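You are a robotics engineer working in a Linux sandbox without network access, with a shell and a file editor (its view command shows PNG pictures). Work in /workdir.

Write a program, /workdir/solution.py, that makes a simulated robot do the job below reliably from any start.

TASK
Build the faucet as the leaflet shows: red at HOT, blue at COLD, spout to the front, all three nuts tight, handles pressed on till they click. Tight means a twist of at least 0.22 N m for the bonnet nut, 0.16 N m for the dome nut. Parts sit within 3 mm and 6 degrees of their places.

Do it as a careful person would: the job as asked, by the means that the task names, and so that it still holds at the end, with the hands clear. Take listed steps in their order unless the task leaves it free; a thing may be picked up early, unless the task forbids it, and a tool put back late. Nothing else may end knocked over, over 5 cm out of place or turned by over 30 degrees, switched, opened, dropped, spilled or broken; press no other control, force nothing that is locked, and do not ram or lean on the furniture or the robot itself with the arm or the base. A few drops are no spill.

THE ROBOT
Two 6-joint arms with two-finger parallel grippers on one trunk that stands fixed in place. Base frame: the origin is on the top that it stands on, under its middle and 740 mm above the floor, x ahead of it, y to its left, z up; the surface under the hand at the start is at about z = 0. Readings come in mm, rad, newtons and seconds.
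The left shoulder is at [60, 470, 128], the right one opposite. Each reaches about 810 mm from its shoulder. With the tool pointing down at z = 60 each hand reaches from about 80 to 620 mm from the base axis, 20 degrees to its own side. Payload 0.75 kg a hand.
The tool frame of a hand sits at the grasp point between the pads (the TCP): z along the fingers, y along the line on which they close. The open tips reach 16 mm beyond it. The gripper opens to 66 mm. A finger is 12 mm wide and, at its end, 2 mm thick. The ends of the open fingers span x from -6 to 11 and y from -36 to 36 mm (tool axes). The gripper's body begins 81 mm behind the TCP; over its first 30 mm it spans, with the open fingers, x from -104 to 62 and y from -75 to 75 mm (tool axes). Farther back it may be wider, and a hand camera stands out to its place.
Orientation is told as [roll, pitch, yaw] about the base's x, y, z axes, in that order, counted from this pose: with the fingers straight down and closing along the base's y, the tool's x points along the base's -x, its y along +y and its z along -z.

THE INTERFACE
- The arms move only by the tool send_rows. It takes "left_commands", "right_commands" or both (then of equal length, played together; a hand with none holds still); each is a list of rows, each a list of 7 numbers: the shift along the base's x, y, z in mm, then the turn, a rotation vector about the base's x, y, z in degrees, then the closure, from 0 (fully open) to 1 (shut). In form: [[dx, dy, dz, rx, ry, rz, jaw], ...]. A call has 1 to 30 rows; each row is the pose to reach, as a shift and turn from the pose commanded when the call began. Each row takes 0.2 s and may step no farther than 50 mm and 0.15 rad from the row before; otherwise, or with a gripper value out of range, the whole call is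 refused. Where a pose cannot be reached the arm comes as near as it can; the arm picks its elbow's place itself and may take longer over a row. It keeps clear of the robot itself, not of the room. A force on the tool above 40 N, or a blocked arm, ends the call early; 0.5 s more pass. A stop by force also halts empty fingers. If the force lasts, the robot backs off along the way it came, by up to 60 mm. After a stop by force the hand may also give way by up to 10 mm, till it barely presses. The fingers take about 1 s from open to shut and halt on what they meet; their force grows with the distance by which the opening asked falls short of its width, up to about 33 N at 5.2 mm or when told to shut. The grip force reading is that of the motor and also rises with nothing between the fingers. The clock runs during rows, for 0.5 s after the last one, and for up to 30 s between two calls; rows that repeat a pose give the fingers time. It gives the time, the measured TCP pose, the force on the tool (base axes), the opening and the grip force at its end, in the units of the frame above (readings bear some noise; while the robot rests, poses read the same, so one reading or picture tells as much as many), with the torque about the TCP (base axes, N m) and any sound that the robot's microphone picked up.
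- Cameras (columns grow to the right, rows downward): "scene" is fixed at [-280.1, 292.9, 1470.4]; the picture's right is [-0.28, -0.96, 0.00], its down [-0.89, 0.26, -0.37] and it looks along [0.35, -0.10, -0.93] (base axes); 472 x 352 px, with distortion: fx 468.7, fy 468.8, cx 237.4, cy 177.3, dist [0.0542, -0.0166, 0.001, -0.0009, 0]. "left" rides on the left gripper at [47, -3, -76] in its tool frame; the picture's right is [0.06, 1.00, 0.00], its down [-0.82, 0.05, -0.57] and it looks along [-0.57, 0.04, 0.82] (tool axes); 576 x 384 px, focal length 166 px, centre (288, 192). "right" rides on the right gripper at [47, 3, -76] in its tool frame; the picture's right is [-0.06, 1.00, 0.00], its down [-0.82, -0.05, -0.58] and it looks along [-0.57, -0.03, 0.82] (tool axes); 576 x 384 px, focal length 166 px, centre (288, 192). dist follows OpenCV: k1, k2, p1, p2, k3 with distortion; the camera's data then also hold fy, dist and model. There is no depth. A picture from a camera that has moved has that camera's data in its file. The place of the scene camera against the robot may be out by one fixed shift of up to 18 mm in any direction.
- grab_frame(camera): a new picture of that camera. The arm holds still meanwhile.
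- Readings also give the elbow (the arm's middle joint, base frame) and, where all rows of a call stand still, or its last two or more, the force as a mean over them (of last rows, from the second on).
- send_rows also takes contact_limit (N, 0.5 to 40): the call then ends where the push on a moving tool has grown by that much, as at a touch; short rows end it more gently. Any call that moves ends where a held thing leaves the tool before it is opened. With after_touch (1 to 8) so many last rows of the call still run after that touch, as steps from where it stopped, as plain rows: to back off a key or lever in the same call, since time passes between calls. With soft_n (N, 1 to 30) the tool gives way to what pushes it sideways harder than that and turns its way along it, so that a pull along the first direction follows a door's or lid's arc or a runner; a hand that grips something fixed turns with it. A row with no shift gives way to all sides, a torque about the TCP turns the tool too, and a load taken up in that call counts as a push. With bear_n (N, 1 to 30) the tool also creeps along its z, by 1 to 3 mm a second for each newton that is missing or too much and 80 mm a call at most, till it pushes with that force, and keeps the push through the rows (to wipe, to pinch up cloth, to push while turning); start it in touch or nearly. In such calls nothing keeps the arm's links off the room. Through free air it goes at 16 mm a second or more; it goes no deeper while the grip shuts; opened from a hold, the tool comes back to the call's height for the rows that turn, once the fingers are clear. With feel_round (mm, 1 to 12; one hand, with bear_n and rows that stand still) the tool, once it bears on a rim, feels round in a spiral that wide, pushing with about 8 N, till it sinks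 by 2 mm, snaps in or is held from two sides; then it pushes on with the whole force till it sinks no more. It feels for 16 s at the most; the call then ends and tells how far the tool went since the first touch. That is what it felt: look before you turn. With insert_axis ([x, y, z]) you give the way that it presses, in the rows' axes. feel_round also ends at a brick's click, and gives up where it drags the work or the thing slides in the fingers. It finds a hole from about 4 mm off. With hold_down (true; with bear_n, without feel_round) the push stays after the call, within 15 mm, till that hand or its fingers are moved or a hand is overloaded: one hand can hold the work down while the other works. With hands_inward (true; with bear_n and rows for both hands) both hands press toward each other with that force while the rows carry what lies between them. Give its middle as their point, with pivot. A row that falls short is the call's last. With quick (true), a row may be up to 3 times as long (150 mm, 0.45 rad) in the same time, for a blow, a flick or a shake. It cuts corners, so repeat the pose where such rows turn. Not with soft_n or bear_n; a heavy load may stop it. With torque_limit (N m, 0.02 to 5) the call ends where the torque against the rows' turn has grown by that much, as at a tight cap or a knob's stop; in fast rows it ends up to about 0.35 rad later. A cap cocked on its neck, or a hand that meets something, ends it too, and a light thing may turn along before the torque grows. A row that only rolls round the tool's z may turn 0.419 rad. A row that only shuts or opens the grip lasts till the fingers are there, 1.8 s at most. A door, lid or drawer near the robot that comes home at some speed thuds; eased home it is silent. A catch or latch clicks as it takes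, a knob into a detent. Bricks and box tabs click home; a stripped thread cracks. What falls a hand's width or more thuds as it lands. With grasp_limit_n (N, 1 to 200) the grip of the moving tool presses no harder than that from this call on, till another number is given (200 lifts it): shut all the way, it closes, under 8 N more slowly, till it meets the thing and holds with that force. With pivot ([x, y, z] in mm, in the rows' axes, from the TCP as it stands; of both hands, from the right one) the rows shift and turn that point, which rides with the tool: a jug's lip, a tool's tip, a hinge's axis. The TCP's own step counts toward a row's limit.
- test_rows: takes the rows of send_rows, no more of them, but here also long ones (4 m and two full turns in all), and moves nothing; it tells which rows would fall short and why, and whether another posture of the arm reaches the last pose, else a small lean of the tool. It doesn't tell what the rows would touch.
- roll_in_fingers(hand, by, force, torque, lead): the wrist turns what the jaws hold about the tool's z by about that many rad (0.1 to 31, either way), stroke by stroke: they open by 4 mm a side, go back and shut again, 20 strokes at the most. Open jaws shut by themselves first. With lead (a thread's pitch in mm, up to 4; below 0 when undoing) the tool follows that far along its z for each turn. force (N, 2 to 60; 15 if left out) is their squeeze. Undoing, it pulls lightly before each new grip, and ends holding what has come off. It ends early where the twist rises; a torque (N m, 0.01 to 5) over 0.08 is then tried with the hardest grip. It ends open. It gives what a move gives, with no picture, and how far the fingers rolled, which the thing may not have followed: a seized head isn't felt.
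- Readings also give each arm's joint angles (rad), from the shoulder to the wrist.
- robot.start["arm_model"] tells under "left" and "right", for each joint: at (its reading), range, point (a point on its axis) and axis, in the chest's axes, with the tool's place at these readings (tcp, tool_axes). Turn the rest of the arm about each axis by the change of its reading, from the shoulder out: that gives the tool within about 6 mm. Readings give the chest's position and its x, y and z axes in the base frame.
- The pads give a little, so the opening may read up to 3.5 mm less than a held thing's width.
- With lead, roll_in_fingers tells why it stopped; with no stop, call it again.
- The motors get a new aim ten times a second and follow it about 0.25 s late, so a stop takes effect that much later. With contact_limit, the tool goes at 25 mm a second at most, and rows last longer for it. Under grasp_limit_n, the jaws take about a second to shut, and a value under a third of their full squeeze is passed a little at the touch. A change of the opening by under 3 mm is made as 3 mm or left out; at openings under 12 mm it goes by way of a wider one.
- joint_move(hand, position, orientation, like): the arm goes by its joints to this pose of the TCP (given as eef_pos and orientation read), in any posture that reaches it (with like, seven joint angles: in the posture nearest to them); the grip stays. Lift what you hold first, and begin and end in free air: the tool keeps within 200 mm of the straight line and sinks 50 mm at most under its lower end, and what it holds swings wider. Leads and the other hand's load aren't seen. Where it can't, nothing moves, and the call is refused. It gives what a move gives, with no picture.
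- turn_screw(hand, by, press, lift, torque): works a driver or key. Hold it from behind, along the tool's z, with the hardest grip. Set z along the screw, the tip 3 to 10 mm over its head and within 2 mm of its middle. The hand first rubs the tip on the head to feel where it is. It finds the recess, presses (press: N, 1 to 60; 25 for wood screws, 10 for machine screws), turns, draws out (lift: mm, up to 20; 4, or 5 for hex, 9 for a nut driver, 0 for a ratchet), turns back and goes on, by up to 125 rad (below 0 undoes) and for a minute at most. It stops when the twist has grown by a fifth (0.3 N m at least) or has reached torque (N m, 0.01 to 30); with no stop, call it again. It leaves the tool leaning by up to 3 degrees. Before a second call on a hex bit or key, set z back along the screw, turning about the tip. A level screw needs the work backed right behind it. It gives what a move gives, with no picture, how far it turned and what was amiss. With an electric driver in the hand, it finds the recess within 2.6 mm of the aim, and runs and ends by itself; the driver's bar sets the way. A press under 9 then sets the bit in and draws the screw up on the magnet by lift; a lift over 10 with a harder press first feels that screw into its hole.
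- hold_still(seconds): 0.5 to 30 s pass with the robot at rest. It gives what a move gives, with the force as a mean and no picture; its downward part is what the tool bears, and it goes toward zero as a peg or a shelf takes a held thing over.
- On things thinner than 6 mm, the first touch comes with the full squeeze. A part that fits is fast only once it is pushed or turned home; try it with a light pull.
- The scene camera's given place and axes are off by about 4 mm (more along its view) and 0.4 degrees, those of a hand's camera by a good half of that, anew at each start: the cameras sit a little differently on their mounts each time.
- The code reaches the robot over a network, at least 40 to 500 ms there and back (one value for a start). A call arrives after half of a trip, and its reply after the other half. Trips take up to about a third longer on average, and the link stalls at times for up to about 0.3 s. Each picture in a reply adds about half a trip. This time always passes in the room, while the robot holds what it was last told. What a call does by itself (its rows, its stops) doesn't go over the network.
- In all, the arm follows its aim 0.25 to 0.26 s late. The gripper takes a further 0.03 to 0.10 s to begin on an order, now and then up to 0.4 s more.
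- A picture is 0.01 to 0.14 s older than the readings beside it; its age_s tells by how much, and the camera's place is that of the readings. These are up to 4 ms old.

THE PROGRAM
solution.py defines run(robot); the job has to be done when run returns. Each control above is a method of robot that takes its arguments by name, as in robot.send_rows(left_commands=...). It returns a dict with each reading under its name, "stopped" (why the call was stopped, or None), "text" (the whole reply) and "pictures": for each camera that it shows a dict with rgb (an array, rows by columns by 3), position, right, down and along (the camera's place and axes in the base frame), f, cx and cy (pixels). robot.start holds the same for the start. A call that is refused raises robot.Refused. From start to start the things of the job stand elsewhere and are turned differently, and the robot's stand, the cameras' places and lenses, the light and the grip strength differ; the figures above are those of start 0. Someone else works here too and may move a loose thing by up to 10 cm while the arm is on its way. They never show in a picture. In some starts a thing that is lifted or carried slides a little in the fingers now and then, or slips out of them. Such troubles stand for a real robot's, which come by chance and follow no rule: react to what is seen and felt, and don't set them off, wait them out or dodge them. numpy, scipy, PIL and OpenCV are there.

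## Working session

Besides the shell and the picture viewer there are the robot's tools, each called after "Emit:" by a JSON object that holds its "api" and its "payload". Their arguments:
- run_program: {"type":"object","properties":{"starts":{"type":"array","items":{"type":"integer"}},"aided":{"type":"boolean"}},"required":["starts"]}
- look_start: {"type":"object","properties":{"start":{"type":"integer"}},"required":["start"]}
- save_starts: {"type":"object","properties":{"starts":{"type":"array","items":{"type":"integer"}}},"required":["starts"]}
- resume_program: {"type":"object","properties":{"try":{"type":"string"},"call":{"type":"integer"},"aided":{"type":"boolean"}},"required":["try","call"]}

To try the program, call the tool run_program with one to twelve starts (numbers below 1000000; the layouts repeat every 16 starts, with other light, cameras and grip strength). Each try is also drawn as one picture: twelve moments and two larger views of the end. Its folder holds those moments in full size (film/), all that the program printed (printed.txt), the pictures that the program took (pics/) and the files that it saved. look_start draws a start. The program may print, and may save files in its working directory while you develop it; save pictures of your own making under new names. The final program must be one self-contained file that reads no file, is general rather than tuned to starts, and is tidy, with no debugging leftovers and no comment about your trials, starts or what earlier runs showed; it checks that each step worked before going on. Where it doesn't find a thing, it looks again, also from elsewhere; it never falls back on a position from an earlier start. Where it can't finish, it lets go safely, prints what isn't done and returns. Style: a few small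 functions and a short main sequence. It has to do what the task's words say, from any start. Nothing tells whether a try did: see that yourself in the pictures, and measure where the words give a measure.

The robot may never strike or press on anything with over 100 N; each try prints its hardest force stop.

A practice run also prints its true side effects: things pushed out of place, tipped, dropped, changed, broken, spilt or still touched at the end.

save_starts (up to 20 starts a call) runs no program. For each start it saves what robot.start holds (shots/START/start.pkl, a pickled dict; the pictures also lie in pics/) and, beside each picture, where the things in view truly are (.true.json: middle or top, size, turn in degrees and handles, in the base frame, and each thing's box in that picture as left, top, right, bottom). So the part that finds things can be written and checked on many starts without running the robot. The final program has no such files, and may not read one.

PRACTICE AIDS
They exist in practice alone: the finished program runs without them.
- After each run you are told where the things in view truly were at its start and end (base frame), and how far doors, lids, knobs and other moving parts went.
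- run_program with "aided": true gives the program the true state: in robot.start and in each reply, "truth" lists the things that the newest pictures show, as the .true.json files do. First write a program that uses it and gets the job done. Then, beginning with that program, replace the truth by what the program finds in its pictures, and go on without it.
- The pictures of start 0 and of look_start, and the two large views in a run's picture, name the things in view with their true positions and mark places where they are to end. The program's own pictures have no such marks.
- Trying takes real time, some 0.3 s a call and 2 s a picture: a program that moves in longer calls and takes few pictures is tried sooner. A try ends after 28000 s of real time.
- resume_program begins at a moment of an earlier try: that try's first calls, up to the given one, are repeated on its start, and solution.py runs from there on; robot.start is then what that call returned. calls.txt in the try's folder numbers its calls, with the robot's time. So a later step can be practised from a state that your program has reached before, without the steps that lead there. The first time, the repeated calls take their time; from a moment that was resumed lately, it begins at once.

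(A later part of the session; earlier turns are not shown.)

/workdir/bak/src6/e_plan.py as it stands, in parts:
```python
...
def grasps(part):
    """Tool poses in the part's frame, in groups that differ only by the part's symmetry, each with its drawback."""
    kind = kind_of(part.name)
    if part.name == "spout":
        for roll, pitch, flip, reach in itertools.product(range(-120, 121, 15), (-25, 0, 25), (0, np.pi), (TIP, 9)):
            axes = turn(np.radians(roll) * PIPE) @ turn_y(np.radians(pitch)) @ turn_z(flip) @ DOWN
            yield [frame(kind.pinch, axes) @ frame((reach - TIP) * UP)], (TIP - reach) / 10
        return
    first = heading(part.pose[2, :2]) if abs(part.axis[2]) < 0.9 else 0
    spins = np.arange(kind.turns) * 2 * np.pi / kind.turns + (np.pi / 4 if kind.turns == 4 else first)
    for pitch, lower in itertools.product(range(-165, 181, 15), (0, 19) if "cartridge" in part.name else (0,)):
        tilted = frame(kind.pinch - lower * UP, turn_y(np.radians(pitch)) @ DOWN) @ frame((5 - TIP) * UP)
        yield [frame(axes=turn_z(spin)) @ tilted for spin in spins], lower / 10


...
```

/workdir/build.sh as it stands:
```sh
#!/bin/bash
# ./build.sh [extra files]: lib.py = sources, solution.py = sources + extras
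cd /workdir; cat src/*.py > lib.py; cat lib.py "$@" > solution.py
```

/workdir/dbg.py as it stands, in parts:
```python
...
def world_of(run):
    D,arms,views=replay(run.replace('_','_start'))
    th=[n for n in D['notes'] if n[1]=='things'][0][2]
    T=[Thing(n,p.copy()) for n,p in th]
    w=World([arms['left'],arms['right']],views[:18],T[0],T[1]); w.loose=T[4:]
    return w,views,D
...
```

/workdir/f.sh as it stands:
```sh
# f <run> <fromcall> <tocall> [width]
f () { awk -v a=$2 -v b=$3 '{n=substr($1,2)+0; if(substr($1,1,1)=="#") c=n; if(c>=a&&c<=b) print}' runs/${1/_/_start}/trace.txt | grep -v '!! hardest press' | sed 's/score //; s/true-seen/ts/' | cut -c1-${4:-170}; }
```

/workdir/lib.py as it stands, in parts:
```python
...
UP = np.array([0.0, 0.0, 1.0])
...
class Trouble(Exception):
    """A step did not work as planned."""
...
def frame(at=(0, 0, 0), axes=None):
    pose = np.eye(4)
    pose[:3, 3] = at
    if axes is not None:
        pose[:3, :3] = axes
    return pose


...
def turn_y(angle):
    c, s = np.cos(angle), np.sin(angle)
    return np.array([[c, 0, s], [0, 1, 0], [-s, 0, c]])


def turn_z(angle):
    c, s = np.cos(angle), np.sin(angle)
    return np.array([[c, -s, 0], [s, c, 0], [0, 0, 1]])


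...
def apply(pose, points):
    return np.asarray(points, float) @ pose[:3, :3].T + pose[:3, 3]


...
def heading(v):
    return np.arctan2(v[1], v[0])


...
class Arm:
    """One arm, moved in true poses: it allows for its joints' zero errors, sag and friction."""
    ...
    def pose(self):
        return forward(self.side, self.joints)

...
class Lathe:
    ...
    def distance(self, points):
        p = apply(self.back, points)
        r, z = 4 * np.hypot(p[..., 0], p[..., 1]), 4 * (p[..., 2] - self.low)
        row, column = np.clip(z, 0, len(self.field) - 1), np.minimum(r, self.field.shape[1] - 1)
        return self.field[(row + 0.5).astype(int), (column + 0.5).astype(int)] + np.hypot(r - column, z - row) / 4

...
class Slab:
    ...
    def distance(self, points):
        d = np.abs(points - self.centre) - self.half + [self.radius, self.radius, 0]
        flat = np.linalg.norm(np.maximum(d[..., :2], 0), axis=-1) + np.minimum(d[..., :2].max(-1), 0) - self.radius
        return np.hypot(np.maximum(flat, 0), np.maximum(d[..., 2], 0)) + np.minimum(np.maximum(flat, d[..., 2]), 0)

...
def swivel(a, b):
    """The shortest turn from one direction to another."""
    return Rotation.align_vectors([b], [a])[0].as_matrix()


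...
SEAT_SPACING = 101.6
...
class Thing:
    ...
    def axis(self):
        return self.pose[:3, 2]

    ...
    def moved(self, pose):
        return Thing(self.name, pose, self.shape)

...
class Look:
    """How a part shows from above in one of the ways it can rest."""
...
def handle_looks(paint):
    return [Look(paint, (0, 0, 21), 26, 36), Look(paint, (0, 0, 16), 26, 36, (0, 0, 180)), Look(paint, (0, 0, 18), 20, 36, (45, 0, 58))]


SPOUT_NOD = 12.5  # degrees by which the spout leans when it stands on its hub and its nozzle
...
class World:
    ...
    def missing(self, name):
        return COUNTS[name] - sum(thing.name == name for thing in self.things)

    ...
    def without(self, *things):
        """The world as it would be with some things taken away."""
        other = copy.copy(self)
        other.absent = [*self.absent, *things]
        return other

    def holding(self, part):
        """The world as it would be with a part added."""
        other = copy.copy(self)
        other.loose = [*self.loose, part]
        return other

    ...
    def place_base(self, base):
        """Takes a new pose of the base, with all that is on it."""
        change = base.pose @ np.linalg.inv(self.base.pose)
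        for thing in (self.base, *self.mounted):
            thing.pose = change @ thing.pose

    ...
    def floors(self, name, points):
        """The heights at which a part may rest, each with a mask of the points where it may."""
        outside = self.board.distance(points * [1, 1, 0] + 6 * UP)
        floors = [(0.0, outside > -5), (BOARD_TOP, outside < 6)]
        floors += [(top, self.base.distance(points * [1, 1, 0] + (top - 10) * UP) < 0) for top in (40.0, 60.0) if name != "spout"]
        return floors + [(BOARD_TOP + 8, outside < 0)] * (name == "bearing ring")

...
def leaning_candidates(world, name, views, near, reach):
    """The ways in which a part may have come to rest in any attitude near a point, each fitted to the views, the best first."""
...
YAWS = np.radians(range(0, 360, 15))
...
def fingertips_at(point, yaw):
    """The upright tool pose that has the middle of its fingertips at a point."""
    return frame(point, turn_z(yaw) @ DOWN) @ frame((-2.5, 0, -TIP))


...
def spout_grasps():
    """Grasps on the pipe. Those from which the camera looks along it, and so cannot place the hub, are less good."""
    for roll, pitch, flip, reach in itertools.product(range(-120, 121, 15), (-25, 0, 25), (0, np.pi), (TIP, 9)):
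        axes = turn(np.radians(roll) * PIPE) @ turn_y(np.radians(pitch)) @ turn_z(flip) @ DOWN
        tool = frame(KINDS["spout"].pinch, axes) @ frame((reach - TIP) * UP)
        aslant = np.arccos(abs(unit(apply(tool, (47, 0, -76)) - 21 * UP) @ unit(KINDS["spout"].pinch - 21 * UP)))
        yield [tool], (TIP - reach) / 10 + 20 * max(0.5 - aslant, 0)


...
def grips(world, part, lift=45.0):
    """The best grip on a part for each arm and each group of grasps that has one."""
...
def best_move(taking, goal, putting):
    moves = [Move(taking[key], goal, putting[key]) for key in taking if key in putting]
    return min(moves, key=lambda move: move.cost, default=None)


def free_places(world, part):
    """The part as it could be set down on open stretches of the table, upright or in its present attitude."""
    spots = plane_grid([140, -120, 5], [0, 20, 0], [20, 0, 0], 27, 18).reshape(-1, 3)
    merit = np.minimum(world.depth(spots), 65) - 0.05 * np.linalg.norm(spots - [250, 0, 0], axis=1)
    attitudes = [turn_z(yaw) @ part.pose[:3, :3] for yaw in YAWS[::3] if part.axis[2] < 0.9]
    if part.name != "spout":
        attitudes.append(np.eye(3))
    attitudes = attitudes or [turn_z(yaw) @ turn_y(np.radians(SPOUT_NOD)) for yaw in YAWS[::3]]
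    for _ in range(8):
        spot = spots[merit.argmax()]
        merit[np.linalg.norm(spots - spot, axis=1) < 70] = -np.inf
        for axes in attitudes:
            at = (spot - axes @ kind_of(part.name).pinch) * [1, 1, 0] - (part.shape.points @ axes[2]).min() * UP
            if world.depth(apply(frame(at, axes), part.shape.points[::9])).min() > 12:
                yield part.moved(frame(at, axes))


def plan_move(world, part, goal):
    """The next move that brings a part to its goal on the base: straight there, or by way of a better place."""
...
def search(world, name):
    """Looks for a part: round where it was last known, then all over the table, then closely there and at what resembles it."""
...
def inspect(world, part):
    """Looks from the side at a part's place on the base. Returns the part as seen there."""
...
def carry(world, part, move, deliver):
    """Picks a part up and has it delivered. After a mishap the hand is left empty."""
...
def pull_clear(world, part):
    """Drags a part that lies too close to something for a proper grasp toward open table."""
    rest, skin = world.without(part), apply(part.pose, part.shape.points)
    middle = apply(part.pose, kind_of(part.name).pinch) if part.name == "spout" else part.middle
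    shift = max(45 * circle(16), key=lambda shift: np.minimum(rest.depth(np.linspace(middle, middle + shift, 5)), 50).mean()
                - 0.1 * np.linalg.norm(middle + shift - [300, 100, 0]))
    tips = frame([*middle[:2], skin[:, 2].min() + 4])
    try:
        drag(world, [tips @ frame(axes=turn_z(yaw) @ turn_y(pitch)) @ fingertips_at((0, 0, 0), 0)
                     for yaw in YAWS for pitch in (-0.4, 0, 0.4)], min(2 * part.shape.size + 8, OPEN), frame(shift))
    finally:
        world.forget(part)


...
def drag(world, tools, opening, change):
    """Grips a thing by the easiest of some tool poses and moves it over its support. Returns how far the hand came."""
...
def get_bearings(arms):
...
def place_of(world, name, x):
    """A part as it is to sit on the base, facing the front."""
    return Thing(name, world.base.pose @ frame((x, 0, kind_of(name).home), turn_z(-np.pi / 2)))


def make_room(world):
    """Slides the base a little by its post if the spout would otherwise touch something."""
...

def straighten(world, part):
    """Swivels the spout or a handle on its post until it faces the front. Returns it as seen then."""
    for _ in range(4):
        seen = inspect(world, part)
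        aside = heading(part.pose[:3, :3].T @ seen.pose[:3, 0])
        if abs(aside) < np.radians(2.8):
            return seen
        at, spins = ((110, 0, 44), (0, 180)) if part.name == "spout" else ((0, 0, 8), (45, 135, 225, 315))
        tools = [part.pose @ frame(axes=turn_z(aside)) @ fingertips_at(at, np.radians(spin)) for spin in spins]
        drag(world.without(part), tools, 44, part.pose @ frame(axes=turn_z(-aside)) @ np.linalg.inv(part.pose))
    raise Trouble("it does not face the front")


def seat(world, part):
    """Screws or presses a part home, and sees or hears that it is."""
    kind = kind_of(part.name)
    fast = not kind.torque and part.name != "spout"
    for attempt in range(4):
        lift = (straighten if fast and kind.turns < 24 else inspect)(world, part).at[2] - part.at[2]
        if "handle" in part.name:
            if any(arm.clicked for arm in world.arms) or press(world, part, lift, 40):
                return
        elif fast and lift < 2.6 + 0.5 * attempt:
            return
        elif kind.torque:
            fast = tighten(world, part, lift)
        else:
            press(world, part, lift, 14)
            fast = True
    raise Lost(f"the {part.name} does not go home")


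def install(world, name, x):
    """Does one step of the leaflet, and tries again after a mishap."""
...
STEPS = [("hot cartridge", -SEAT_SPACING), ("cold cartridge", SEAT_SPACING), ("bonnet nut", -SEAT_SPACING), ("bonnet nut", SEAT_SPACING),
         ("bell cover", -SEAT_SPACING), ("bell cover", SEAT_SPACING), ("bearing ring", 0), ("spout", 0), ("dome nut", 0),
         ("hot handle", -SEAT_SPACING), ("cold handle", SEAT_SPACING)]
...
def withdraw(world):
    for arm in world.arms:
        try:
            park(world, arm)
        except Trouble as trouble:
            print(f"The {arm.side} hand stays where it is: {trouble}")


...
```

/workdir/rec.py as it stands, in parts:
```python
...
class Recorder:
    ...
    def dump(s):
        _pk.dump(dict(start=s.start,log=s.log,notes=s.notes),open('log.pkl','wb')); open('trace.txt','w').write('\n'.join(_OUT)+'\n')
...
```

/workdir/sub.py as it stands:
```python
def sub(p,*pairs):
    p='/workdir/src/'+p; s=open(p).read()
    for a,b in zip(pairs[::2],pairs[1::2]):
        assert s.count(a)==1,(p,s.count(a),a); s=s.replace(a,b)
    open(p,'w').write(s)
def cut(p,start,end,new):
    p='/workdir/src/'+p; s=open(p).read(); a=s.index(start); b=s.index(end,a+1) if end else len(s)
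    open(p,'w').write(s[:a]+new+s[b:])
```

```bash
cd /workdir && python3 - <<'E'
from sub import *
sub('e_plan.py','''    attitudes = [turn_z(yaw) @ part.pose[:3, :3] for yaw in YAWS[::3] if part.axis[2] < 0.9]
    if part.name != "spout":
        attitudes.append(np.eye(3))
    attitudes = attitudes or [turn_z(yaw) @ turn_y(np.radians(SPOUT_NOD)) for yaw in YAWS[::3]]
''','''    now, leaning = part.pose[:3, :3], part.axis[2] < 0.9
    if part.name == "spout":
        lean = swivel(np.copysign(1, now[2, 1]) * now[:, 1], UP) @ now if leaning else turn_y(np.radians(SPOUT_NOD))
        attitudes = [turn_z(yaw) @ lean for yaw in YAWS[::3]]
    else:
        attitudes = [turn_z(yaw) @ now for yaw in YAWS[::3] if leaning] + [np.eye(3)]
''','upright or in its present attitude','upright or lying as it does now','range(-120, 121, 15)','range(-165, 181, 15)')
sub('c7_world.py','''        floors += [(top, self.base.distance(points * [1, 1, 0] + (top - 10) * UP) < 0) for top in (40.0, 60.0) if name != "spout"]
''','''        for top in (42.0, 60.0) * (name != "spout"):
            under, over = (self.base.distance(points * [1, 1, 0] + z * UP) for z in (top - 10, top + 4))
            floors.append((top, (under < 0) & (over > 0)))
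''')
sub('c5_find.py','''    return [Look(paint, (0, 0, 21), 26, 36), Look(paint, (0, 0, 16), 26, 36, (0, 0, 180)), Look(paint, (0, 0, 18), 20, 36, (45, 0, 58))]
''','''    leaning = [Look(paint, (0, 0, 18), 20, 36, lean) for lean in ((45, 0, 58), (27, 0, 45), (-27, 0, 45))]
    return [Look(paint, (0, 0, 21), 26, 36), Look(paint, (0, 0, 16), 26, 36, (0, 0, 180)), *leaning]
''')
cut('h_job.py','def straighten','def seat','''def straighten(world, part, aside=0.0):
    """Swivels the spout or a handle on its post until it faces the front, or so far aside. Returns it as seen then."""
    at, spins = ((110, 0, 44), (0, 180)) if part.name == "spout" else ((0, 0, 8), (45, 135, 225, 315))
    for _ in range(7):
        seen = inspect(world, part)
        start = frame(part.at, turn_z(heading(seen.pose[:3, 0])))
        miss = aside - heading(place_of(world, part.name, 0).pose[:3, :3].T @ start[:3, 0])
        if abs(miss) < np.radians(2.8):
            return seen
        end = start @ frame(axes=turn_z(np.clip(miss, -0.3, 0.3)))
        drag(world.without(part), [start @ fingertips_at(at, np.radians(spin)) for spin in spins], 44, end @ np.linalg.inv(start))
        part.pose = end
    raise Trouble("it does not swivel to where it should")


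''')
sub('g_hands.py','''    """Drags a part that lies too close to something for a proper grasp toward open table."""
''','''    """Drags a part that lies too close to something for a proper grasp toward open table, with the spout out of the way."""
    x, y, _ = apply(np.linalg.inv(world.base.pose), part.middle)
    for other in world.mounted:
        if other.name == "spout" and abs(x) < 90 and -250 < y < 0:
            straighten(world, other, np.copysign(0.7, -x))
''')
E
./build.sh; cat > /tmp/sp3.py <<'E'
from dbg import *
import lib,time,pickle
w,views,D=world_of('027_167')
fits=[n for n in D['notes'] if n[1]=='fit' and n[0]<=724]
base=[n for n in fits if n[4]=='base'][-1]; w.place_base(w.base.moved(base[5]))
w.loose=[]; w.mounted=[place_of(w,n,x) for n,x in STEPS[:7]]
vs=[v for v in views if 719<=v.call<=724]; print([v.call for v in vs])
T=leaning_candidates(w,'spout',vs,np.array([375,92,0.]),110)
print([(t.at.round(),round(t.merit,2),np.round(t.score,2)) for t in T[:5]])
pickle.dump((T[0].pose),open('/tmp/sp3.pkl','wb'))
E
(timeout 570 ./py /tmp/sp3.py; grep -n "def " off.py tools.py; ./py show.py un 027_167:720:full 027_167:722:full 027_167:724:full)
```

```text
[720, 722, 724]
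[(array([331.,  92.,  68.]), np.float64(0.26), array([0.5, 0.9])), (array([332.,  93.,  70.]), np.float64(0.24), array([0.5, 0.9])), (array([336.,  98.,  88.]), np.float64(0.22), array([0.5, 0.9])), (array([339., 100., 101.]), np.float64(0.2), array([0.5, 0.8])), (array([341., 101., 109.]), np.float64(0.2), array([0.5, 0.8]))]
off.py:6:    def __init__(s,start): s.start=start
off.py:7:def replay(run):
off.py:28:def crop(v,P,half,size=400,img=None):
off.py:34:    def to(Q):
off.py:38:def overlay(v,shape,pose,P,half,size=450,col=(0,255,0)):
off.py:45:def true_pose(t):
off.py:53:def paintim(p): return np.clip(p@COLS,0,255).astype(np.uint8)
off.py:54:def tourviews(s):
tools.py:2:def load(s): return pickle.load(open(f'/workdir/shots/{s}/start.pkl','rb'))
tools.py:3:def truth(s):
tools.py:9:def save(name,rgb): cv2.imwrite(f'/workdir/v/{name}.png',np.ascontiguousarray(rgb[...,::-1]))
tools.py:10:def sheet(ims,cols,scale=1):
tools.py:18:def proj(c,P):
tools.py:26:def topview(c,z=0,x0=-150,x1=800,y0=-400,y1=800,res=2):
```

View /workdir/v/un.png

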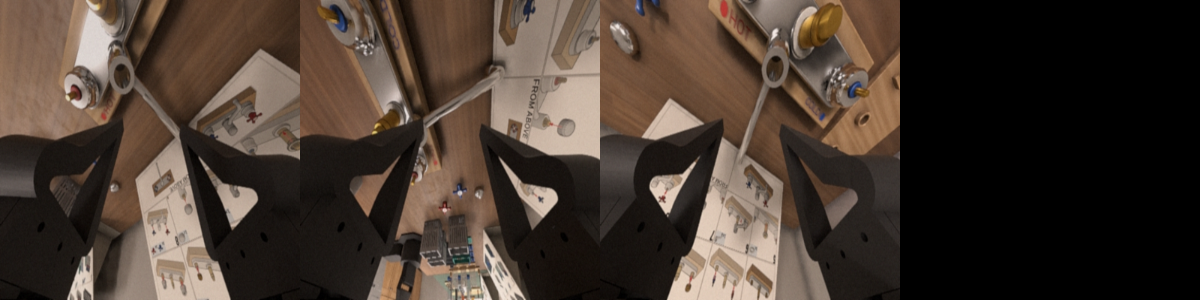

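```bash
cd /workdir && cat runs/02[0-6]*/printed.txt | grep Mishap | sed 's/stopped in row [0-9]* ([a-z]* hand): //; s/; the commanded.*//; s/hot \|cold //' | sort | uniq -c | sort -rn; ls -d runs/02[0-6]* | wc -l
cat > under.py <<'E'


def _run(robot):
    rng=np.random.default_rng(int(abs(robot.start['left_eef_pos'][0]*10)))
    world=get_bearings([Arm(robot,'left'),Arm(robot,'right')])
    install(world,*STEPS[0]); make_room(world)
    for name,xy in (('hot handle',(rng.uniform(-25,25),-88)),):
        for _ in range(3):
            while world.missing(name): search(world,name)
            part=[p for p in world.loose if p.name==name][0]
            goal=Thing(name,world.base.pose@frame((*xy,0),turn_z(.78))); goal.pose[2,3]=0
            rest=world.without(part); put=grips(rest.holding(goal),goal); take=grips(world,part)
            move=best_move(take,goal,put); last=bool(move)
            move=move or plan_move(world,part,place_of(world,name,-SEAT_SPACING))
            try: carry(world,part,move,set_down)
            except Trouble as t: print('prep',t); continue
            if last: break
    for k in (6,7,8,9): install(world,*STEPS[k])
    straighten(world,[p for p in world.mounted if p.name=='spout'][0]); print('done')
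    withdraw(world)
E
./build.sh rec.py under.py
```

```text
      7 Mishap with the handle: no hand can bring it to its place
      6 Mishap with the dome nut: it is no longer where it was
      5 Mishap with the bonnet nut: it is no longer where it was
      4 Mishap with the spout: the base is no longer where it was
      4 Mishap with the bearing ring: the held thing left the tool
      3 Mishap with the spout: no hand can bring it to its place
      3 Mishap with the handle: it is no longer where it was
      3 Mishap with the bell cover: the held thing left the tool
      3 Mishap with the bell cover: it is no longer where it was
      2 Mishap with the spout: the held thing left the tool
      2 Mishap with the spout: the fingers do not hold it
      2 Mishap with the spout: the arm's way is blocked
      2 Mishap with the spout: the arm is out of step with its orders
      2 Mishap with the spout: it is no longer where it was
      1 Mishap with the spout: the arm was blocked (upper arm on something outside)
      1 Mishap with the spout: no hand can get there
      1 Mishap with the spout: left hand out of reach, approached as far as the arm can
      1 Mishap with the spout: it is not on its place
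      1 Mishap with the handle: the held thing left the tool
      1 Mishap with the handle: the fingers do not hold it
      1 Mishap with the dome nut: the held thing left the tool
      1 Mishap with the cartridge: the fingers do not hold it
      1 Mishap with the bonnet nut: the held thing left the tool
      1 Mishap with the bell cover: the base is no longer where it was
      1 Mishap with the bell cover: it is not on its place
      1 Mishap with the bearing ring: the arm's way is blocked
      1 Mishap with the bearing ring: it is not on its place
      1 Mishap with the bearing ring: it is no longer where it was
65
```

Emit:
{"api": "run_program", "payload": {"starts": [176,177,182,183,186,191], "aided": true}}

```text
start 176: the program ran to its end; ended at 1040 s after 504 calls; force stops 0; side effects: none; picture: runs/028_start176/film.png
truly, at the start (base frame, mm): faucet base middle [120.0, 200.0, 63.0], turned 90.0 degrees; hot cartridge middle [197.0, 444.0, 24.0], turned 103.0 degrees; bell cover middle [280.0, 123.0, 14.0], turned 150.0 degrees; cold cartridge middle [267.0, 229.0, 24.0], turned -117.0 degrees; bell cover middle [363.0, 165.0, 14.0], turned -69.0 degrees; bearing ring middle [230.0, 490.0, 22.0], turned -102.0 degrees; swivel spout middle [338.0, 621.0, 16.0], turned -175.0 degrees; bonnet nut middle [144.0, -8.0, 8.0], turned -96.0 degrees; hot handle middle [449.0, -138.0, 13.0], turned -71.0 degrees; bonnet nut middle [337.0, -152.0, 8.0], turned -121.0 degrees; cold handle middle [355.0, -31.0, 13.0], turned -9.0 degrees; dome nut middle [534.0, -36.0, 11.0], turned -76.0 degrees; slotted lid middle [409.0, -513.0, 13.0], turned -88.0 degrees; mesh lid middle [409.0, -423.0, 13.0], turned -87.0 degrees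; small-parts cup middle [389.0, -330.0, 50.0], turned -92.0 degrees; carrier frame middle [259.0, -550.0, 18.0], turned -90.0 degrees
truly, at the end (base frame, mm): faucet base middle [120.0, 199.0, 63.0], turned 90.0 degrees; hot cartridge middle [120.0, 97.0, 84.0], turned 89.0 degrees; bell cover middle [282.0, 109.0, 14.0], turned 154.0 degrees; cold cartridge middle [267.0, 229.0, 24.0], turned -117.0 degrees; bell cover middle [363.0, 165.0, 14.0], turned -69.0 degrees; bearing ring middle [119.0, 199.0, 68.0], turned 3.0 degrees; swivel spout middle [211.0, 200.0, 113.0], turned 90.0 degrees; bonnet nut middle [144.0, -8.0, 8.0], turned -96.0 degrees; hot handle middle [120.0, 97.0, 105.0], turned -179.0 degrees; bonnet nut middle [337.0, -152.0, 8.0], turned -121.0 degrees; cold handle middle [355.0, -31.0, 13.0], turned -9.0 degrees; dome nut middle [120.0, 199.0, 125.0], turned -81.0 degrees; small-parts cup middle [389.0, -330.0, 50.0], turned -92.0 degrees; mesh lid middle [409.0, -423.0, 13.0], turned -87.0 degrees; cutlery cup middle [249.0, -330.0, 50.0], turned -88.0 degrees; faucet parts board middle [325.0, 505.0, 25.0], turned -102.0 degrees
done

start 177: the program ran to its end; ended at 994 s after 478 calls; force stops 0; side effects: none; picture: runs/028_start177/film.png
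truly, at the start (base frame, mm): faucet base middle [352.0, 167.0, 63.0], turned -91.0 degrees; hot cartridge middle [255.0, 241.0, 24.0], turned 83.0 degrees; bell cover middle [242.0, 2.0, 14.0], turned 92.0 degrees; cold cartridge middle [444.0, 239.0, 24.0], turned -21.0 degrees; bell cover middle [140.0, 77.0, 14.0], turned 10.0 degrees; bearing ring middle [257.0, 459.0, 22.0], turned -105.0 degrees; swivel spout middle [373.0, 505.0, 57.0], turned -105.0 degrees; bonnet nut middle [148.0, -31.0, 8.0], turned -44.0 degrees; hot handle middle [483.0, -163.0, 13.0], turned -54.0 degrees; bonnet nut middle [221.0, -146.0, 8.0], turned -113.0 degrees; cold handle middle [328.0, -91.0, 13.0], turned -2.0 degrees; dome nut middle [478.0, -29.0, 11.0], turned -105.0 degrees; small-parts cup middle [389.0, -380.0, 50.0], turned -92.0 degrees; mesh lid middle [409.0, -473.0, 13.0], turned -87.0 degrees; slotted lid middle [409.0, -563.0, 13.0], turned -88.0 degrees; cutlery cup middle [249.0, -380.0, 50.0], turned -88.0 degrees
truly, at the end (base frame, mm): faucet base middle [352.0, 167.0, 63.0], turned -91.0 degrees; hot cartridge middle [353.0, 268.0, 84.0], turned 6.0 degrees; bell cover middle [242.0, 2.0, 14.0], turned 92.0 degrees; cold cartridge middle [444.0, 239.0, 24.0], turned -21.0 degrees; bell cover middle [140.0, 77.0, 14.0], turned 10.0 degrees; bearing ring middle [352.0, 167.0, 68.0], turned 76.0 degrees; swivel spout middle [260.0, 166.0, 113.0], turned -89.0 degrees; bonnet nut middle [148.0, -31.0, 8.0], turned -44.0 degrees; hot handle middle [353.0, 268.0, 105.0], turned 90.0 degrees; bonnet nut middle [221.0, -146.0, 8.0], turned -113.0 degrees; cold handle middle [328.0, -91.0, 13.0], turned -2.0 degrees; dome nut middle [352.0, 167.0, 125.0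], turned 176.0 degrees; small-parts cup middle [389.0, -380.0, 50.0], turned -92.0 degrees; cutlery cup middle [249.0, -380.0, 50.0], turned -88.0 degrees; faucet parts board middle [353.0, 469.0, 25.0], turned -105.0 degrees; mesh lid middle [409.0, -473.0, 13.0], turned -87.0 degrees
done

start 182: the program ran to its end; ended at 703 s after 375 calls; force stops 0; side effects: none; picture: runs/028_start182/film.png
truly, at the start (base frame, mm): faucet base middle [396.0, 167.0, 63.0], turned 75.0 degrees; hot cartridge middle [461.0, 406.0, 36.0], turned -142.0 degrees; bell cover middle [210.0, 148.0, 14.0], turned -140.0 degrees; cold cartridge middle [176.0, 330.0, 24.0], turned 126.0 degrees; bell cover middle [113.0, 46.0, 14.0], turned -121.0 degrees; bearing ring middle [255.0, 443.0, 22.0], turned -99.0 degrees; swivel spout middle [364.0, 502.0, 57.0], turned -99.0 degrees; bonnet nut middle [233.0, 47.0, 8.0], turned -86.0 degrees; hot handle middle [469.0, -187.0, 13.0], turned -48.0 degrees; bonnet nut middle [199.0, -175.0, 8.0], turned -66.0 degrees; cold handle middle [311.0, -94.0, 13.0], turned 176.0 degrees; dome nut middle [522.0, -94.0, 11.0], turned -127.0 degrees; small-parts cup middle [389.0, -380.0, 50.0], turned -92.0 degrees; mesh lid middle [409.0, -473.0, 13.0], turned -87.0 degrees; slotted lid middle [409.0, -563.0, 13.0], turned -88.0 degrees; cutlery cup middle [249.0, -380.0, 50.0], turned -88.0 degrees
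truly, at the end (base frame, mm): faucet base middle [375.0, 177.0, 63.0], turned 74.0 degrees; hot cartridge middle [348.0, 80.0, 84.0], turned -172.0 degrees; bell cover middle [210.0, 148.0, 14.0], turned -140.0 degrees; cold cartridge middle [176.0, 330.0, 24.0], turned 126.0 degrees; bell cover middle [113.0, 46.0, 14.0], turned -121.0 degrees; bearing ring middle [375.0, 178.0, 68.0], turned 97.0 degrees; swivel spout middle [464.0, 153.0, 113.0], turned 75.0 degrees; bonnet nut middle [233.0, 47.0, 8.0], turned -86.0 degrees; hot handle middle [460.0, 154.0, 13.0], turned 29.0 degrees; bonnet nut middle [199.0, -175.0, 8.0], turned -66.0 degrees; cold handle middle [311.0, -94.0, 13.0], turned 176.0 degrees; dome nut middle [375.0, 177.0, 125.0], turned 163.0 degrees; faucet leaflet middle [618.0, 176.0, 133.0], turned -89.0 degrees; small-parts cup middle [389.0, -380.0, 50.0], turned -92.0 degrees; cutlery cup middle [249.0, -380.0, 50.0], turned -88.0 degrees; mesh lid middle [409.0, -473.0, 13.0], turned -87.0 degrees
Mishap with the hot handle: no hand can get there
Mishap with the hot handle: no hand can get there
Mishap with the hot handle: no hand can get there
Mishap with the hot handle: no hand can get there
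Mishap with the hot handle: no hand can get there
Mishap with the hot handle: no hand can get there
Mishap with the hot handle: no hand can get there
Mishap with the hot handle: no hand can get there
Traceback (most recent call last):
  File "solution.py", line 2334, in run
    try: _run(_REC)
         ~~~~^^^^^^
  File "solution.py", line 2355, in _run
    for k in (6,7,8,9): install(world,*STEPS[k])
                        ~~~~~~~^^^^^^^^^^^^^^^^^
  File "solution.py", line 2248, in install
    raise Lost(f"the {name} could not be fitted")
<run_path>.Lost: the hot handle could not be fitted

start 183: the program ran to its end; ended at 295 s after 147 calls; force stops 4, the hardest at 49 N; side effects: none; picture: runs/028_start183/film.png
truly, at the start (base frame, mm): faucet base middle [340.0, 119.0, 63.0], turned 96.0 degrees; hot cartridge middle [343.0, 510.0, 24.0], turned 21.0 degrees; bell cover middle [463.0, 8.0, 14.0], turned -2.0 degrees; cold cartridge middle [420.0, 353.0, 36.0], turned -153.0 degrees; bell cover middle [220.0, 45.0, 14.0], turned -107.0 degrees; bearing ring middle [226.0, 366.0, 22.0], turned -91.0 degrees; swivel spout middle [327.0, 439.0, 57.0], turned -91.0 degrees; bonnet nut middle [151.0, -8.0, 8.0], turned -99.0 degrees; hot handle middle [349.0, -213.0, 13.0], turned -104.0 degrees; bonnet nut middle [160.0, -86.0, 8.0], turned 32.0 degrees; cold handle middle [433.0, -144.0, 13.0], turned 0.0 degrees; dome nut middle [514.0, -186.0, 11.0], turned -94.0 degrees; small-parts cup middle [389.0, -430.0, 50.0], turned -92.0 degrees; mesh lid middle [409.0, -523.0, 13.0], turned -87.0 degrees; cutlery cup middle [389.0, -332.0, 50.0], turned -93.0 degrees; cutlery cup middle [249.0, -430.0, 50.0], turned -88.0 degrees
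truly, at the end (base frame, mm): faucet base middle [325.0, 128.0, 63.0], turned 96.0 degrees; bell cover middle [463.0, 8.0, 14.0], turned -2.0 degrees; cold cartridge middle [420.0, 353.0, 36.0], turned -153.0 degrees; bell cover middle [220.0, 45.0, 14.0], turned -107.0 degrees; bearing ring middle [226.0, 366.0, 22.0], turned -91.0 degrees; swivel spout middle [327.0, 439.0, 57.0], turned -91.0 degrees; bonnet nut middle [151.0, -8.0, 8.0], turned -99.0 degrees; hot handle middle [133.0, 188.0, 45.0], turned 2.0 degrees; bonnet nut middle [160.0, -86.0, 8.0], turned 32.0 degrees; cold handle middle [433.0, -144.0, 13.0], turned 0.0 degrees; dome nut middle [514.0, -186.0, 11.0], turned -94.0 degrees; small-parts cup middle [389.0, -430.0, 50.0], turned -92.0 degrees; cutlery cup middle [249.0, -430.0, 50.0], turned -88.0 degrees; cutlery cup middle [389.0, -332.0, 50.0], turned -93.0 degrees; cutlery cup middle [249.0, -332.0, 50.0], turned -89.0 degrees; mesh lid middle [409.0, -523.0, 13.0], turned -87.0 degrees
prep stopped in row 5 (left hand): the force on the tool passed its limit at 41 N (the readings are from after the stop); the commanded pose is now the measured one
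Traceback (most recent call last):
  File "solution.py", line 2334, in run
    try: _run(_REC)
         ~~~~^^^^^^
  File "solution.py", line 2346, in _run
    while world.missing(name): search(world,name)
                               ~~~~~~^^^^^^^^^^^^
  File "solution.py", line 1692, in search
    travel(world, arm, hand_pose(*stop))
    ~~~~~~^^^^^^^^^^^^^^^^^^^^^^^^^^^^^^
  File "solution.py", line 1633, in travel
    go(world, arm, pose, held)
    ~~^^^^^^^^^^^^^^^^^^^^^^^^
  File "solution.py", line 1620, in go
    must(arm.follow(let_down(world, arm, path, held) if held else path) or arm.check_step())
    ~~~~^^^^^^^^^^^^^^^^^^^^^^^^^^^^^^^^^^^^^^^^^^^^^^^^^^^^^^^^^^^^^^^^^^^^^^^^^^^^^^^^^^^^
  File "solution.py", line 32, in must
    raise Trouble(stop)
<run_path>.Trouble: the arm is out of step with its orders

start 186: the program ran to its end; ended at 925 s after 447 calls; force stops 0; side effects: none; picture: runs/028_start186/film.png
truly, at the start (base frame, mm): faucet base middle [219.0, 152.0, 63.0], turned 175.0 degrees; hot cartridge middle [419.0, 295.0, 24.0], turned -171.0 degrees; bell cover middle [283.0, -84.0, 14.0], turned -75.0 degrees; cold cartridge middle [499.0, 59.0, 24.0], turned -115.0 degrees; bell cover middle [582.0, -118.0, 14.0], turned -102.0 degrees; bearing ring middle [266.0, 423.0, 22.0], turned -86.0 degrees; swivel spout middle [360.0, 504.0, 57.0], turned -86.0 degrees; bonnet nut middle [194.0, -73.0, 8.0], turned 103.0 degrees; hot handle middle [300.0, -187.0, 13.0], turned -93.0 degrees; bonnet nut middle [128.0, -70.0, 8.0], turned -82.0 degrees; cold handle middle [385.0, -64.0, 13.0], turned -30.0 degrees; dome nut middle [465.0, -107.0, 11.0], turned -92.0 degrees; small-parts cup middle [389.0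, -380.0, 50.0], turned -92.0 degrees; mesh lid middle [409.0, -473.0, 13.0], turned -87.0 degrees; slotted lid middle [409.0, -563.0, 13.0], turned -88.0 degrees; cutlery cup middle [249.0, -380.0, 50.0], turned -88.0 degrees
truly, at the end (base frame, mm): faucet base middle [219.0, 152.0, 63.0], turned 175.0 degrees; bell cover middle [283.0, -84.0, 14.0], turned -75.0 degrees; cold cartridge middle [499.0, 59.0, 24.0], turned -115.0 degrees; bell cover middle [582.0, -118.0, 14.0], turned -102.0 degrees; bearing ring middle [218.0, 151.0, 68.0], turned -54.0 degrees; swivel spout middle [226.0, 243.0, 113.0], turned 175.0 degrees; bonnet nut middle [194.0, -73.0, 8.0], turned 103.0 degrees; hot handle middle [320.0, 144.0, 105.0], turned 175.0 degrees; bonnet nut middle [128.0, -70.0, 8.0], turned -82.0 degrees; cold handle middle [385.0, -64.0, 13.0], turned -30.0 degrees; dome nut middle [219.0, 152.0, 125.0], turned 19.0 degrees; small-parts cup middle [389.0, -380.0, 50.0], turned -92.0 degrees; cutlery cup middle [249.0, -380.0, 50.0], turned -88.0 degrees; faucet parts board middle [354.0, 464.0, 25.0], turned -86.0 degrees; mesh lid middle [409.0, -473.0, 13.0], turned -87.0 degrees; cutlery cup middle [389.0, -282.0, 50.0], turned -93.0 degrees
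done

start 191: the program ran to its end; ended at 2014 s after 1027 calls; force stops 0; side effects: none; picture: runs/028_start191/film.png
truly, at the start (base frame, mm): faucet base middle [222.0, 56.0, 63.0], turned -179.0 degrees; hot cartridge middle [348.0, 210.0, 24.0], turned 17.0 degrees; bell cover middle [431.0, 147.0, 14.0], turned -153.0 degrees; cold cartridge middle [210.0, 485.0, 36.0], turned -12.0 degrees; bell cover middle [79.0, -88.0, 14.0], turned -142.0 degrees; bearing ring middle [254.0, 390.0, 22.0], turned -90.0 degrees; swivel spout middle [326.0, 580.0, 16.0], turned -161.0 degrees; bonnet nut middle [237.0, -48.0, 8.0], turned 165.0 degrees; hot handle middle [458.0, -185.0, 13.0], turned -75.0 degrees; bonnet nut middle [243.0, -196.0, 8.0], turned -97.0 degrees; cold handle middle [370.0, -66.0, 13.0], turned -45.0 degrees; dome nut middle [550.0, -135.0, 11.0], turned -61.0 degrees; small-parts cup middle [389.0, -380.0, 50.0], turned -92.0 degrees; mesh lid middle [409.0, -473.0, 13.0], turned -87.0 degrees; slotted lid middle [409.0, -563.0, 13.0], turned -88.0 degrees; cutlery cup middle [249.0, -380.0, 50.0], turned -88.0 degrees
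truly, at the end (base frame, mm): faucet base middle [222.0, 57.0, 63.0], turned -179.0 degrees; hot cartridge middle [324.0, 58.0, 84.0], turned 108.0 degrees; bell cover middle [431.0, 147.0, 14.0], turned -153.0 degrees; cold cartridge middle [210.0, 485.0, 36.0], turned -12.0 degrees; bell cover middle [79.0, -88.0, 14.0], turned -142.0 degrees; bearing ring middle [222.0, 56.0, 68.0], turned -85.0 degrees; swivel spout middle [222.0, 148.0, 113.0], turned -180.0 degrees; bonnet nut middle [237.0, -48.0, 8.0], turned 165.0 degrees; hot handle middle [324.0, 58.0, 105.0], turned 91.0 degrees; bonnet nut middle [243.0, -196.0, 8.0], turned -97.0 degrees; cold handle middle [370.0, -66.0, 13.0], turned -45.0 degrees; dome nut middle [222.0, 57.0, 125.0], turned -79.0 degrees; small-parts cup middle [389.0, -380.0, 50.0], turned -92.0 degrees; cutlery cup middle [249.0, -380.0, 50.0], turned -88.0 degrees; faucet parts board middle [344.0, 425.0, 25.0], turned -90.0 degrees; mesh lid middle [409.0, -473.0, 13.0], turned -87.0 degrees
Mishap with the bearing ring: stopped in row 21 (left hand): the held thing left the tool; the commanded pose is now the measured one
Mishap with the spout: it is not on its place
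Mishap with the spout: left hand out of reach, approached as far as the arm can
Mishap with the spout: it is not on its place
Mishap with the spout: the fingers do not hold it
Mishap with the spout: left hand out of reach, approached as far as the arm can
done
```

```bash
cd /workdir; . ./f.sh; f 028_183 95 150 190 | head -40; echo; grep -n "drag\|inspect: spout" runs/028_start{176,177,182,186}/trace.txt | cut -c1-170 | sed 's/runs.028_start//; s/trace.txt:[0-9]*//' | head -50
```

```text
#96  !! heard: snap
#97 set down: [354.6  27.3 116.5] miss [-0.8  2.4  3.9] F [-0.1  1.1 14.8] Tz -0.01 q6 0.15 gap 25.5
#103 loose: hot handle [353.8  22.1  90.4] tilt 0 yaw 7.4 0.84/0.91 ts [-3.8 -5.1  1.6] foot 92 tilt 0 yaw 6
#105 loose: hot handle [354.   22.   90.7] tilt 0 yaw 7.4 0.86/0.94 ts [-4.  -5.   1.3] foot 92 tilt 0 yaw 6
#108 shut: [355.7  24.3 111.9] miss [ 0.4  0.8 -1.8] F [-5.1  9.4 -0.1] Tz -0.02 q6 -1.90 gap 26.0
#110 held: hot handle [354.1  22.5 125. ] tilt 0 yaw 6.8 0.83/0.94 hand [ 2.8  0.  21.1] ts [-4.2 -5.4  1. ] foot 126 tilt 1 yaw 5
#112 held: hot handle [432.1 124.   36.2] tilt 1 yaw -37.9 0.82/0.92 hand [ 2.4  0.1 22.2] ts [-1.3 -8.   1.8] foot 38 tilt 1 yaw -39
#116  !! stopped in row 5 (left hand): the force on the tool passed its limit at 41 N (the readings are from after the stop); the commanded pose is now the measured one
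#118 held: hot handle [434.4 119.7  46.1] tilt 6 yaw -38.9 0.79/0.85 hand [ 5.   0.  20.3] ts [-0.8 -7.   2. ] foot 46 tilt 5 yaw -39
#121 held: hot handle [136.2 182.   34.6] tilt 1 yaw 89.1 0.82/0.79 hand [ 5.3  0.2 20. ] ts [-0.3  1.1  1.4] foot 32 tilt 7 yaw 89
#122  !! stopped in row 4 (left hand): the force on the tool passed its limit at 49 N (the readings are from after the stop); the commanded pose is now the measured one
#124 held: hot handle [135.9 182.3  58.1] tilt 6 yaw 90.3 0.84/0.86 hand [ 2.9 -0.  18.6] ts [-0.9  0.7  2. ] foot 50 tilt 13 yaw 89
#127 held: hot handle [136.6 184.1  36.5] tilt 1 yaw -90.3 0.84/0.82 hand [ 2.7 -0.2 18.7] ts [1.4 0.1 1.5] foot 33 tilt 7 yaw -91
#128  !! stopped in row 4 (left hand): the force on the tool passed its limit at 47 N (the readings are from after the stop); the commanded pose is now the measured one
#130 held: hot handle [138.5 181.8  57.8] tilt 9 yaw -90.7 0.75/0.79 hand [ 5.2 -0.2 16.7] ts [1.1 1.6 1.4] foot 54 tilt 10 yaw -90
#132 held: hot handle [136.  184.2  33.3] tilt 2 yaw 0.2 0.78/0.82 hand [ 6.1 -0.3 15.7] ts [-0.1  1.2  0.7] foot 28 tilt 8 yaw 1
#133  !! stopped in row 4 (left hand): the force on the tool passed its limit at 44 N (the readings are from after the stop); the commanded pose is now the measured one
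#134  !! stopped in row 1 (left hand): the force on the tool changed by as much as was asked; the commanded pose now lies on the row's line, as far along as the tool got
#141 found: hot handle none [(array([130.7, 176.1,  14.8]), np.float64(0.09))] [([133.0, 188.0, 45.0], 0)] cpu 124
#143 found: hot handle none [(array([125. , 195.6,  17.6]), np.float64(0.08))] [([133.0, 188.0, 45.0], 0)] cpu 128
Traceback (most recent call last):
  File "solution.py", line 2334, in run
    try: _run(_REC)
         ~~~~^^^^^^
  File "solution.py", line 2346, in _run
    while world.missing(name): search(world,name)
                               ~~~~~~^^^^^^^^^^^^
  File "solution.py", line 1692, in search
    travel(world, arm, hand_pose(*stop))
    ~~~~~~^^^^^^^^^^^^^^^^^^^^^^^^^^^^^^
  File "solution.py", line 1633, in travel
    go(world, arm, pose, held)
    ~~^^^^^^^^^^^^^^^^^^^^^^^^
  File "solution.py", line 1620, in go
    must(arm.follow(let_down(world, arm, path, held) if held else path) or arm.check_step())
    ~~~~^^^^^^^^^^^^^^^^^^^^^^^^^^^^^^^^^^^^^^^^^^^^^^^^^^^^^^^^^^^^^^^^^^^^^^^^^^^^^^^^^^^^
  File "solution.py", line 32, in must
    raise Trouble(stop)
<run_path>.Trouble: the arm is out of step with its orders


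176/:#223 inspect: spout [120.6 201.5  87. ] tilt 1 yaw -0.6 score 0.69/0.97 true-seen [-0.5 -0.3 -1.8] foot 74 tilt 4 yaw 90
176/:#247 inspect: spout [121.  201.3  70.7] tilt 0 yaw 1.1 score 0.63/0.90 true-seen [-1.  -1.  -1.5] foot 63 tilt 2 yaw 91
176/:#399 inspect: spout [120.4 200.3  70.3] tilt 1 yaw -0.1 score 0.47/0.82 true-seen [-0.5  1.3 -0.8] foot 63 tilt 2 yaw 91
176/:#403 drag: [222.7 233.1 131.9] miss [-0.3  0.7  0.6] F [ 2.8 -4.4  0.5] Tz -0.03 q6 1.86 gap 16.8
176/:#408 inspect: spout [119.7 201.1  70.4] tilt 1 yaw 17.0 score 0.65/0.96 true-seen [ 0.2  0.1 -0.9] foot 63 tilt 2 yaw 108
176/:#412 drag: [210.  259.9 130.9] miss [ 0.7 -1.5  0.4] F [ 2.4 -4.1 -0.8] Tz -0.16 q6 1.61 gap 16.8
176/:#417 inspect: spout [120.  200.7  68.8] tilt 1 yaw 34.1 score 0.71/0.97 true-seen [-0.7 -1.   1.2] foot 64 tilt 2 yaw 124
176/:#421 drag: [203.9 268.  131.2] miss [ 0.8 -0.8  0.8] F [ 2.6 -4.1 -1.4] Tz -0.09 q6 1.51 gap 16.8
176/:#426 inspect: spout [120.2 200.5  68.6] tilt 1 yaw 39.7 score 0.72/0.97 true-seen [-0.3 -1.3  1.4] foot 63 tilt 2 yaw 130
176/:#431 drag: [257.6 172.3  21.3] miss [ 0.6  0.2 -0.3] F [-3.6  3.8  0.1] Tz 0.12 q6 2.46 gap 27.6
176/:#476 inspect: spout [120.3 200.4  71.2] tilt 0 yaw 40.0 score 0.52/0.97 true-seen [-0.2 -0.8 -2.1] foot 63 tilt 2 yaw 130
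176/:#480 drag: [224.6 244.9 131.7] miss [-0.3  0.1  0.1] F [-2.   3.5  0.1] Tz 0.07 q6 -1.35 gap 16.8
176/:#485 inspect: spout [121.  200.2  70.5] tilt 2 yaw 23.4 score 0.60/0.98 true-seen [-2.6 -0.4  0.8] foot 63 tilt 2 yaw 114
176/:#489 drag: [232.9 212.3 131.2] miss [-0.   0.7  0. ] F [-2.5  5.2 -0.1] Tz -0.05 q6 -1.10 gap 16.8
176/:#494 inspect: spout [120.9 200.1  69.7] tilt 2 yaw 6.0 score 0.68/0.98 true-seen [-1.8  0.2  2.4] foot 63 tilt 2 yaw 97
176/:#498 drag: [234.4 199.7 132.1] miss [-0.1  0.4  0.3] F [-2.6  4.5 -0.7] Tz 0.01 q6 -0.99 gap 16.8
176/:#503 inspect: spout [120.8 200.2  71.2] tilt 1 yaw -0.3 score 0.58/0.98 true-seen [-1.4 -0.1 -0.7] foot 63 tilt 2 yaw 90
177/:#208 inspect: spout [355.5 164.1  91.8] tilt 2 yaw 178.9 score 0.73/1.00 true-seen [-5.5  2.7 -2.5] foot 76 tilt 5 yaw -91
177/:#236 inspect: spout [355.1 164.4  70.2] tilt 0 yaw 178.9 score 0.68/0.99 true-seen [-4.   0.7 -0.9] foot 63 tilt 2 yaw -90
177/:#353 inspect: spout [355.1 163.9  69.8] tilt 2 yaw 179.8 score 0.62/0.90 true-seen [-3.1  3.5  1.3] foot 63 tilt 2 yaw -90
177/:#358 drag: [247.8 130.7 131.8] miss [ 0.  -0.2  0.2] F [-2.   2.7  0. ] Tz -0.02 q6 1.77 gap 16.8
177/:#363 inspect: spout [354.7 164.1  68.7] tilt 1 yaw -162.6 score 0.75/0.98 true-seen [-2.4  3.   1.8] foot 64 tilt 2 yaw -72
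177/:#367 drag: [261.7 100.1 130.2] miss [-0.  -0.1  0. ] F [-2.6  6.  -1.5] Tz -0.03 q6 1.46 gap 16.8
177/:#372 inspect: spout [354.8 163.8  69.9] tilt 2 yaw -145.5 score 0.72/0.98 true-seen [-2.2  2.6  1.3] foot 64 tilt 2 yaw -55
177/:#376 drag: [268.2  93.1 130.9] miss [ 0.2 -0.3  0.1] F [-4.4  6.2 -4.6] Tz -0.05 q6 1.38 gap 16.8
177/:#381 inspect: spout [355.1 164.1  71.6] tilt 2 yaw -140.6 score 0.72/0.98 true-seen [-3.1  2.8  0.3] foot 63 tilt 2 yaw -50
177/:#386 drag: [233.3 130.6  20.6] miss [-0.3  1.  -0.1] F [-0.7  6.7  1.2] Tz -0.09 q6 1.69 gap 37.8
177/:#447 inspect: spout [354.8 164.   70.2] tilt 2 yaw -140.8 score 0.73/0.96 true-seen [-1.5  2.1  1.2] foot 63 tilt 2 yaw -50
177/:#453 drag: [251.2 122.7 130.9] miss [-0.5  1.1  0.5] F [ 4.8 -7.5 -0.7] Tz -0.05 q6 1.69 gap 16.8
177/:#458 inspect: spout [354.7 164.3  71.2] tilt 1 yaw -158.6 score 0.75/0.98 true-seen [-2.4  2.5 -0.4] foot 63 tilt 2 yaw -68
177/:#462 drag: [242.  154.3 129.7] miss [ 0.3 -1.4  0.8] F [ 2.8 -7.3 -0.8] Tz 0.12 q6 2.02 gap 16.8
177/:#467 inspect: spout [354.8 163.9  68.5] tilt 1 yaw -175.2 score 0.75/0.95 true-seen [-2.8  2.7  1.4] foot 64 tilt 2 yaw -85
177/:#472 drag: [243.5 163.5 132.4] miss [-0.3 -1.5 -0.1] F [ 3.  -5.9 -1.7] Tz 0.05 q6 2.11 gap 16.8
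177/:#477 inspect: spout [354.  164.1  68.8] tilt 1 yaw -179.6 score 0.71/0.98 true-seen [-2.3  2.5  1.8] foot 63 tilt 2 yaw -89
182/:#78 drag: [375.9 185.5  89.8] miss [10.6  5.9  1.4] F [15.  -8.1 -0.4] Tz 0.02 q6 -1.82 gap 23.4
182/:#209 inspect: spout [375.9 183.3  70.8] tilt 1 yaw -16.4 score 0.74/0.98 true-seen [-1.  -6.  -0.1] foot 63 tilt 2 yaw 74
182/:#221 inspect: spout [375.6 183.5  70.1] tilt 1 yaw -15.9 score 0.75/0.96 true-seen [ 0.4 -5.6  0.2] foot 63 tilt 2 yaw 75
182/:#359 inspect: spout [377.  182.9  70.2] tilt 1 yaw -15.1 score 0.70/0.92 true-seen [-1.5 -6.1  0.3] foot 63 tilt 2 yaw 75
182/:#361 inspect: spout [376.7 182.8  70.5] tilt 2 yaw -15.0 score 0.68/0.98 true-seen [-1.9 -5.9  1.4] foot 63 tilt 2 yaw 75
182/:#363 inspect: spout [376.4 182.2  71.8] tilt 2 yaw -15.1 score 0.64/0.98 true-seen [-1.5 -5.6 -0.1] foot 63 tilt 2 yaw 75
182/:#365 inspect: spout [375.9 182.7  73.9] tilt 0 yaw -17.3 score 0.65/0.97 true-seen [ 1.4 -2.9 -5.3] foot 63 tilt 2 yaw 75
182/:#367 inspect: spout [376.  182.8  71.6] tilt 1 yaw -15.9 score 0.73/0.91 true-seen [ 0.3 -5.1 -2.2] foot 63 tilt 2 yaw 75
182/:#370 inspect: spout [377.  182.9  68.2] tilt 1 yaw -15.8 score 0.63/0.96 true-seen [ 0.3 -4.5 -0.5] foot 63 tilt 2 yaw 75
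182/:#372 inspect: spout [375.6 183.   70. ] tilt 1 yaw -15.9 score 0.66/0.95 true-seen [ 0.7 -4.9 -0.3] foot 63 tilt 2 yaw 75
182/:#375 inspect: spout [376.1 182.5  75.3] tilt 0 yaw -17.0 score 0.71/0.99 true-seen [ 0.8 -2.8 -5.9] foot 63 tilt 2 yaw 75
186/:#170 inspect: spout [220.7 151.2  69.4] tilt 1 yaw 86.1 score 0.74/0.94 true-seen [-2.3  0.6  0.5] foot 63 tilt 2 yaw 176
186/:#183 inspect: spout [220.9 151.1  69.4] tilt 1 yaw 86.8 score 0.76/0.93 true-seen [-2.4  0.7  0.6] foot 63 tilt 2 yaw 176
186/:#337 inspect: spout [220.6 151.   69.9] tilt 1 yaw 86.1 score 0.74/0.92 true-seen [-1.9  0.9 -0.1] foot 63 tilt 2 yaw 176
186/:#341 drag: [258.8 251.2 132.8] miss [-0.9  0.1  0.5] F [-3.8  4.8 -1.8] Tz -0.12 q6 1.08 gap 16.9
186/:#346 inspect: spout [220.7 150.7  69.2] tilt 0 yaw 68.9 score 0.78/0.99 true-seen [-2.5  2.3  0.1] foot 64 tilt 2 yaw 159
```

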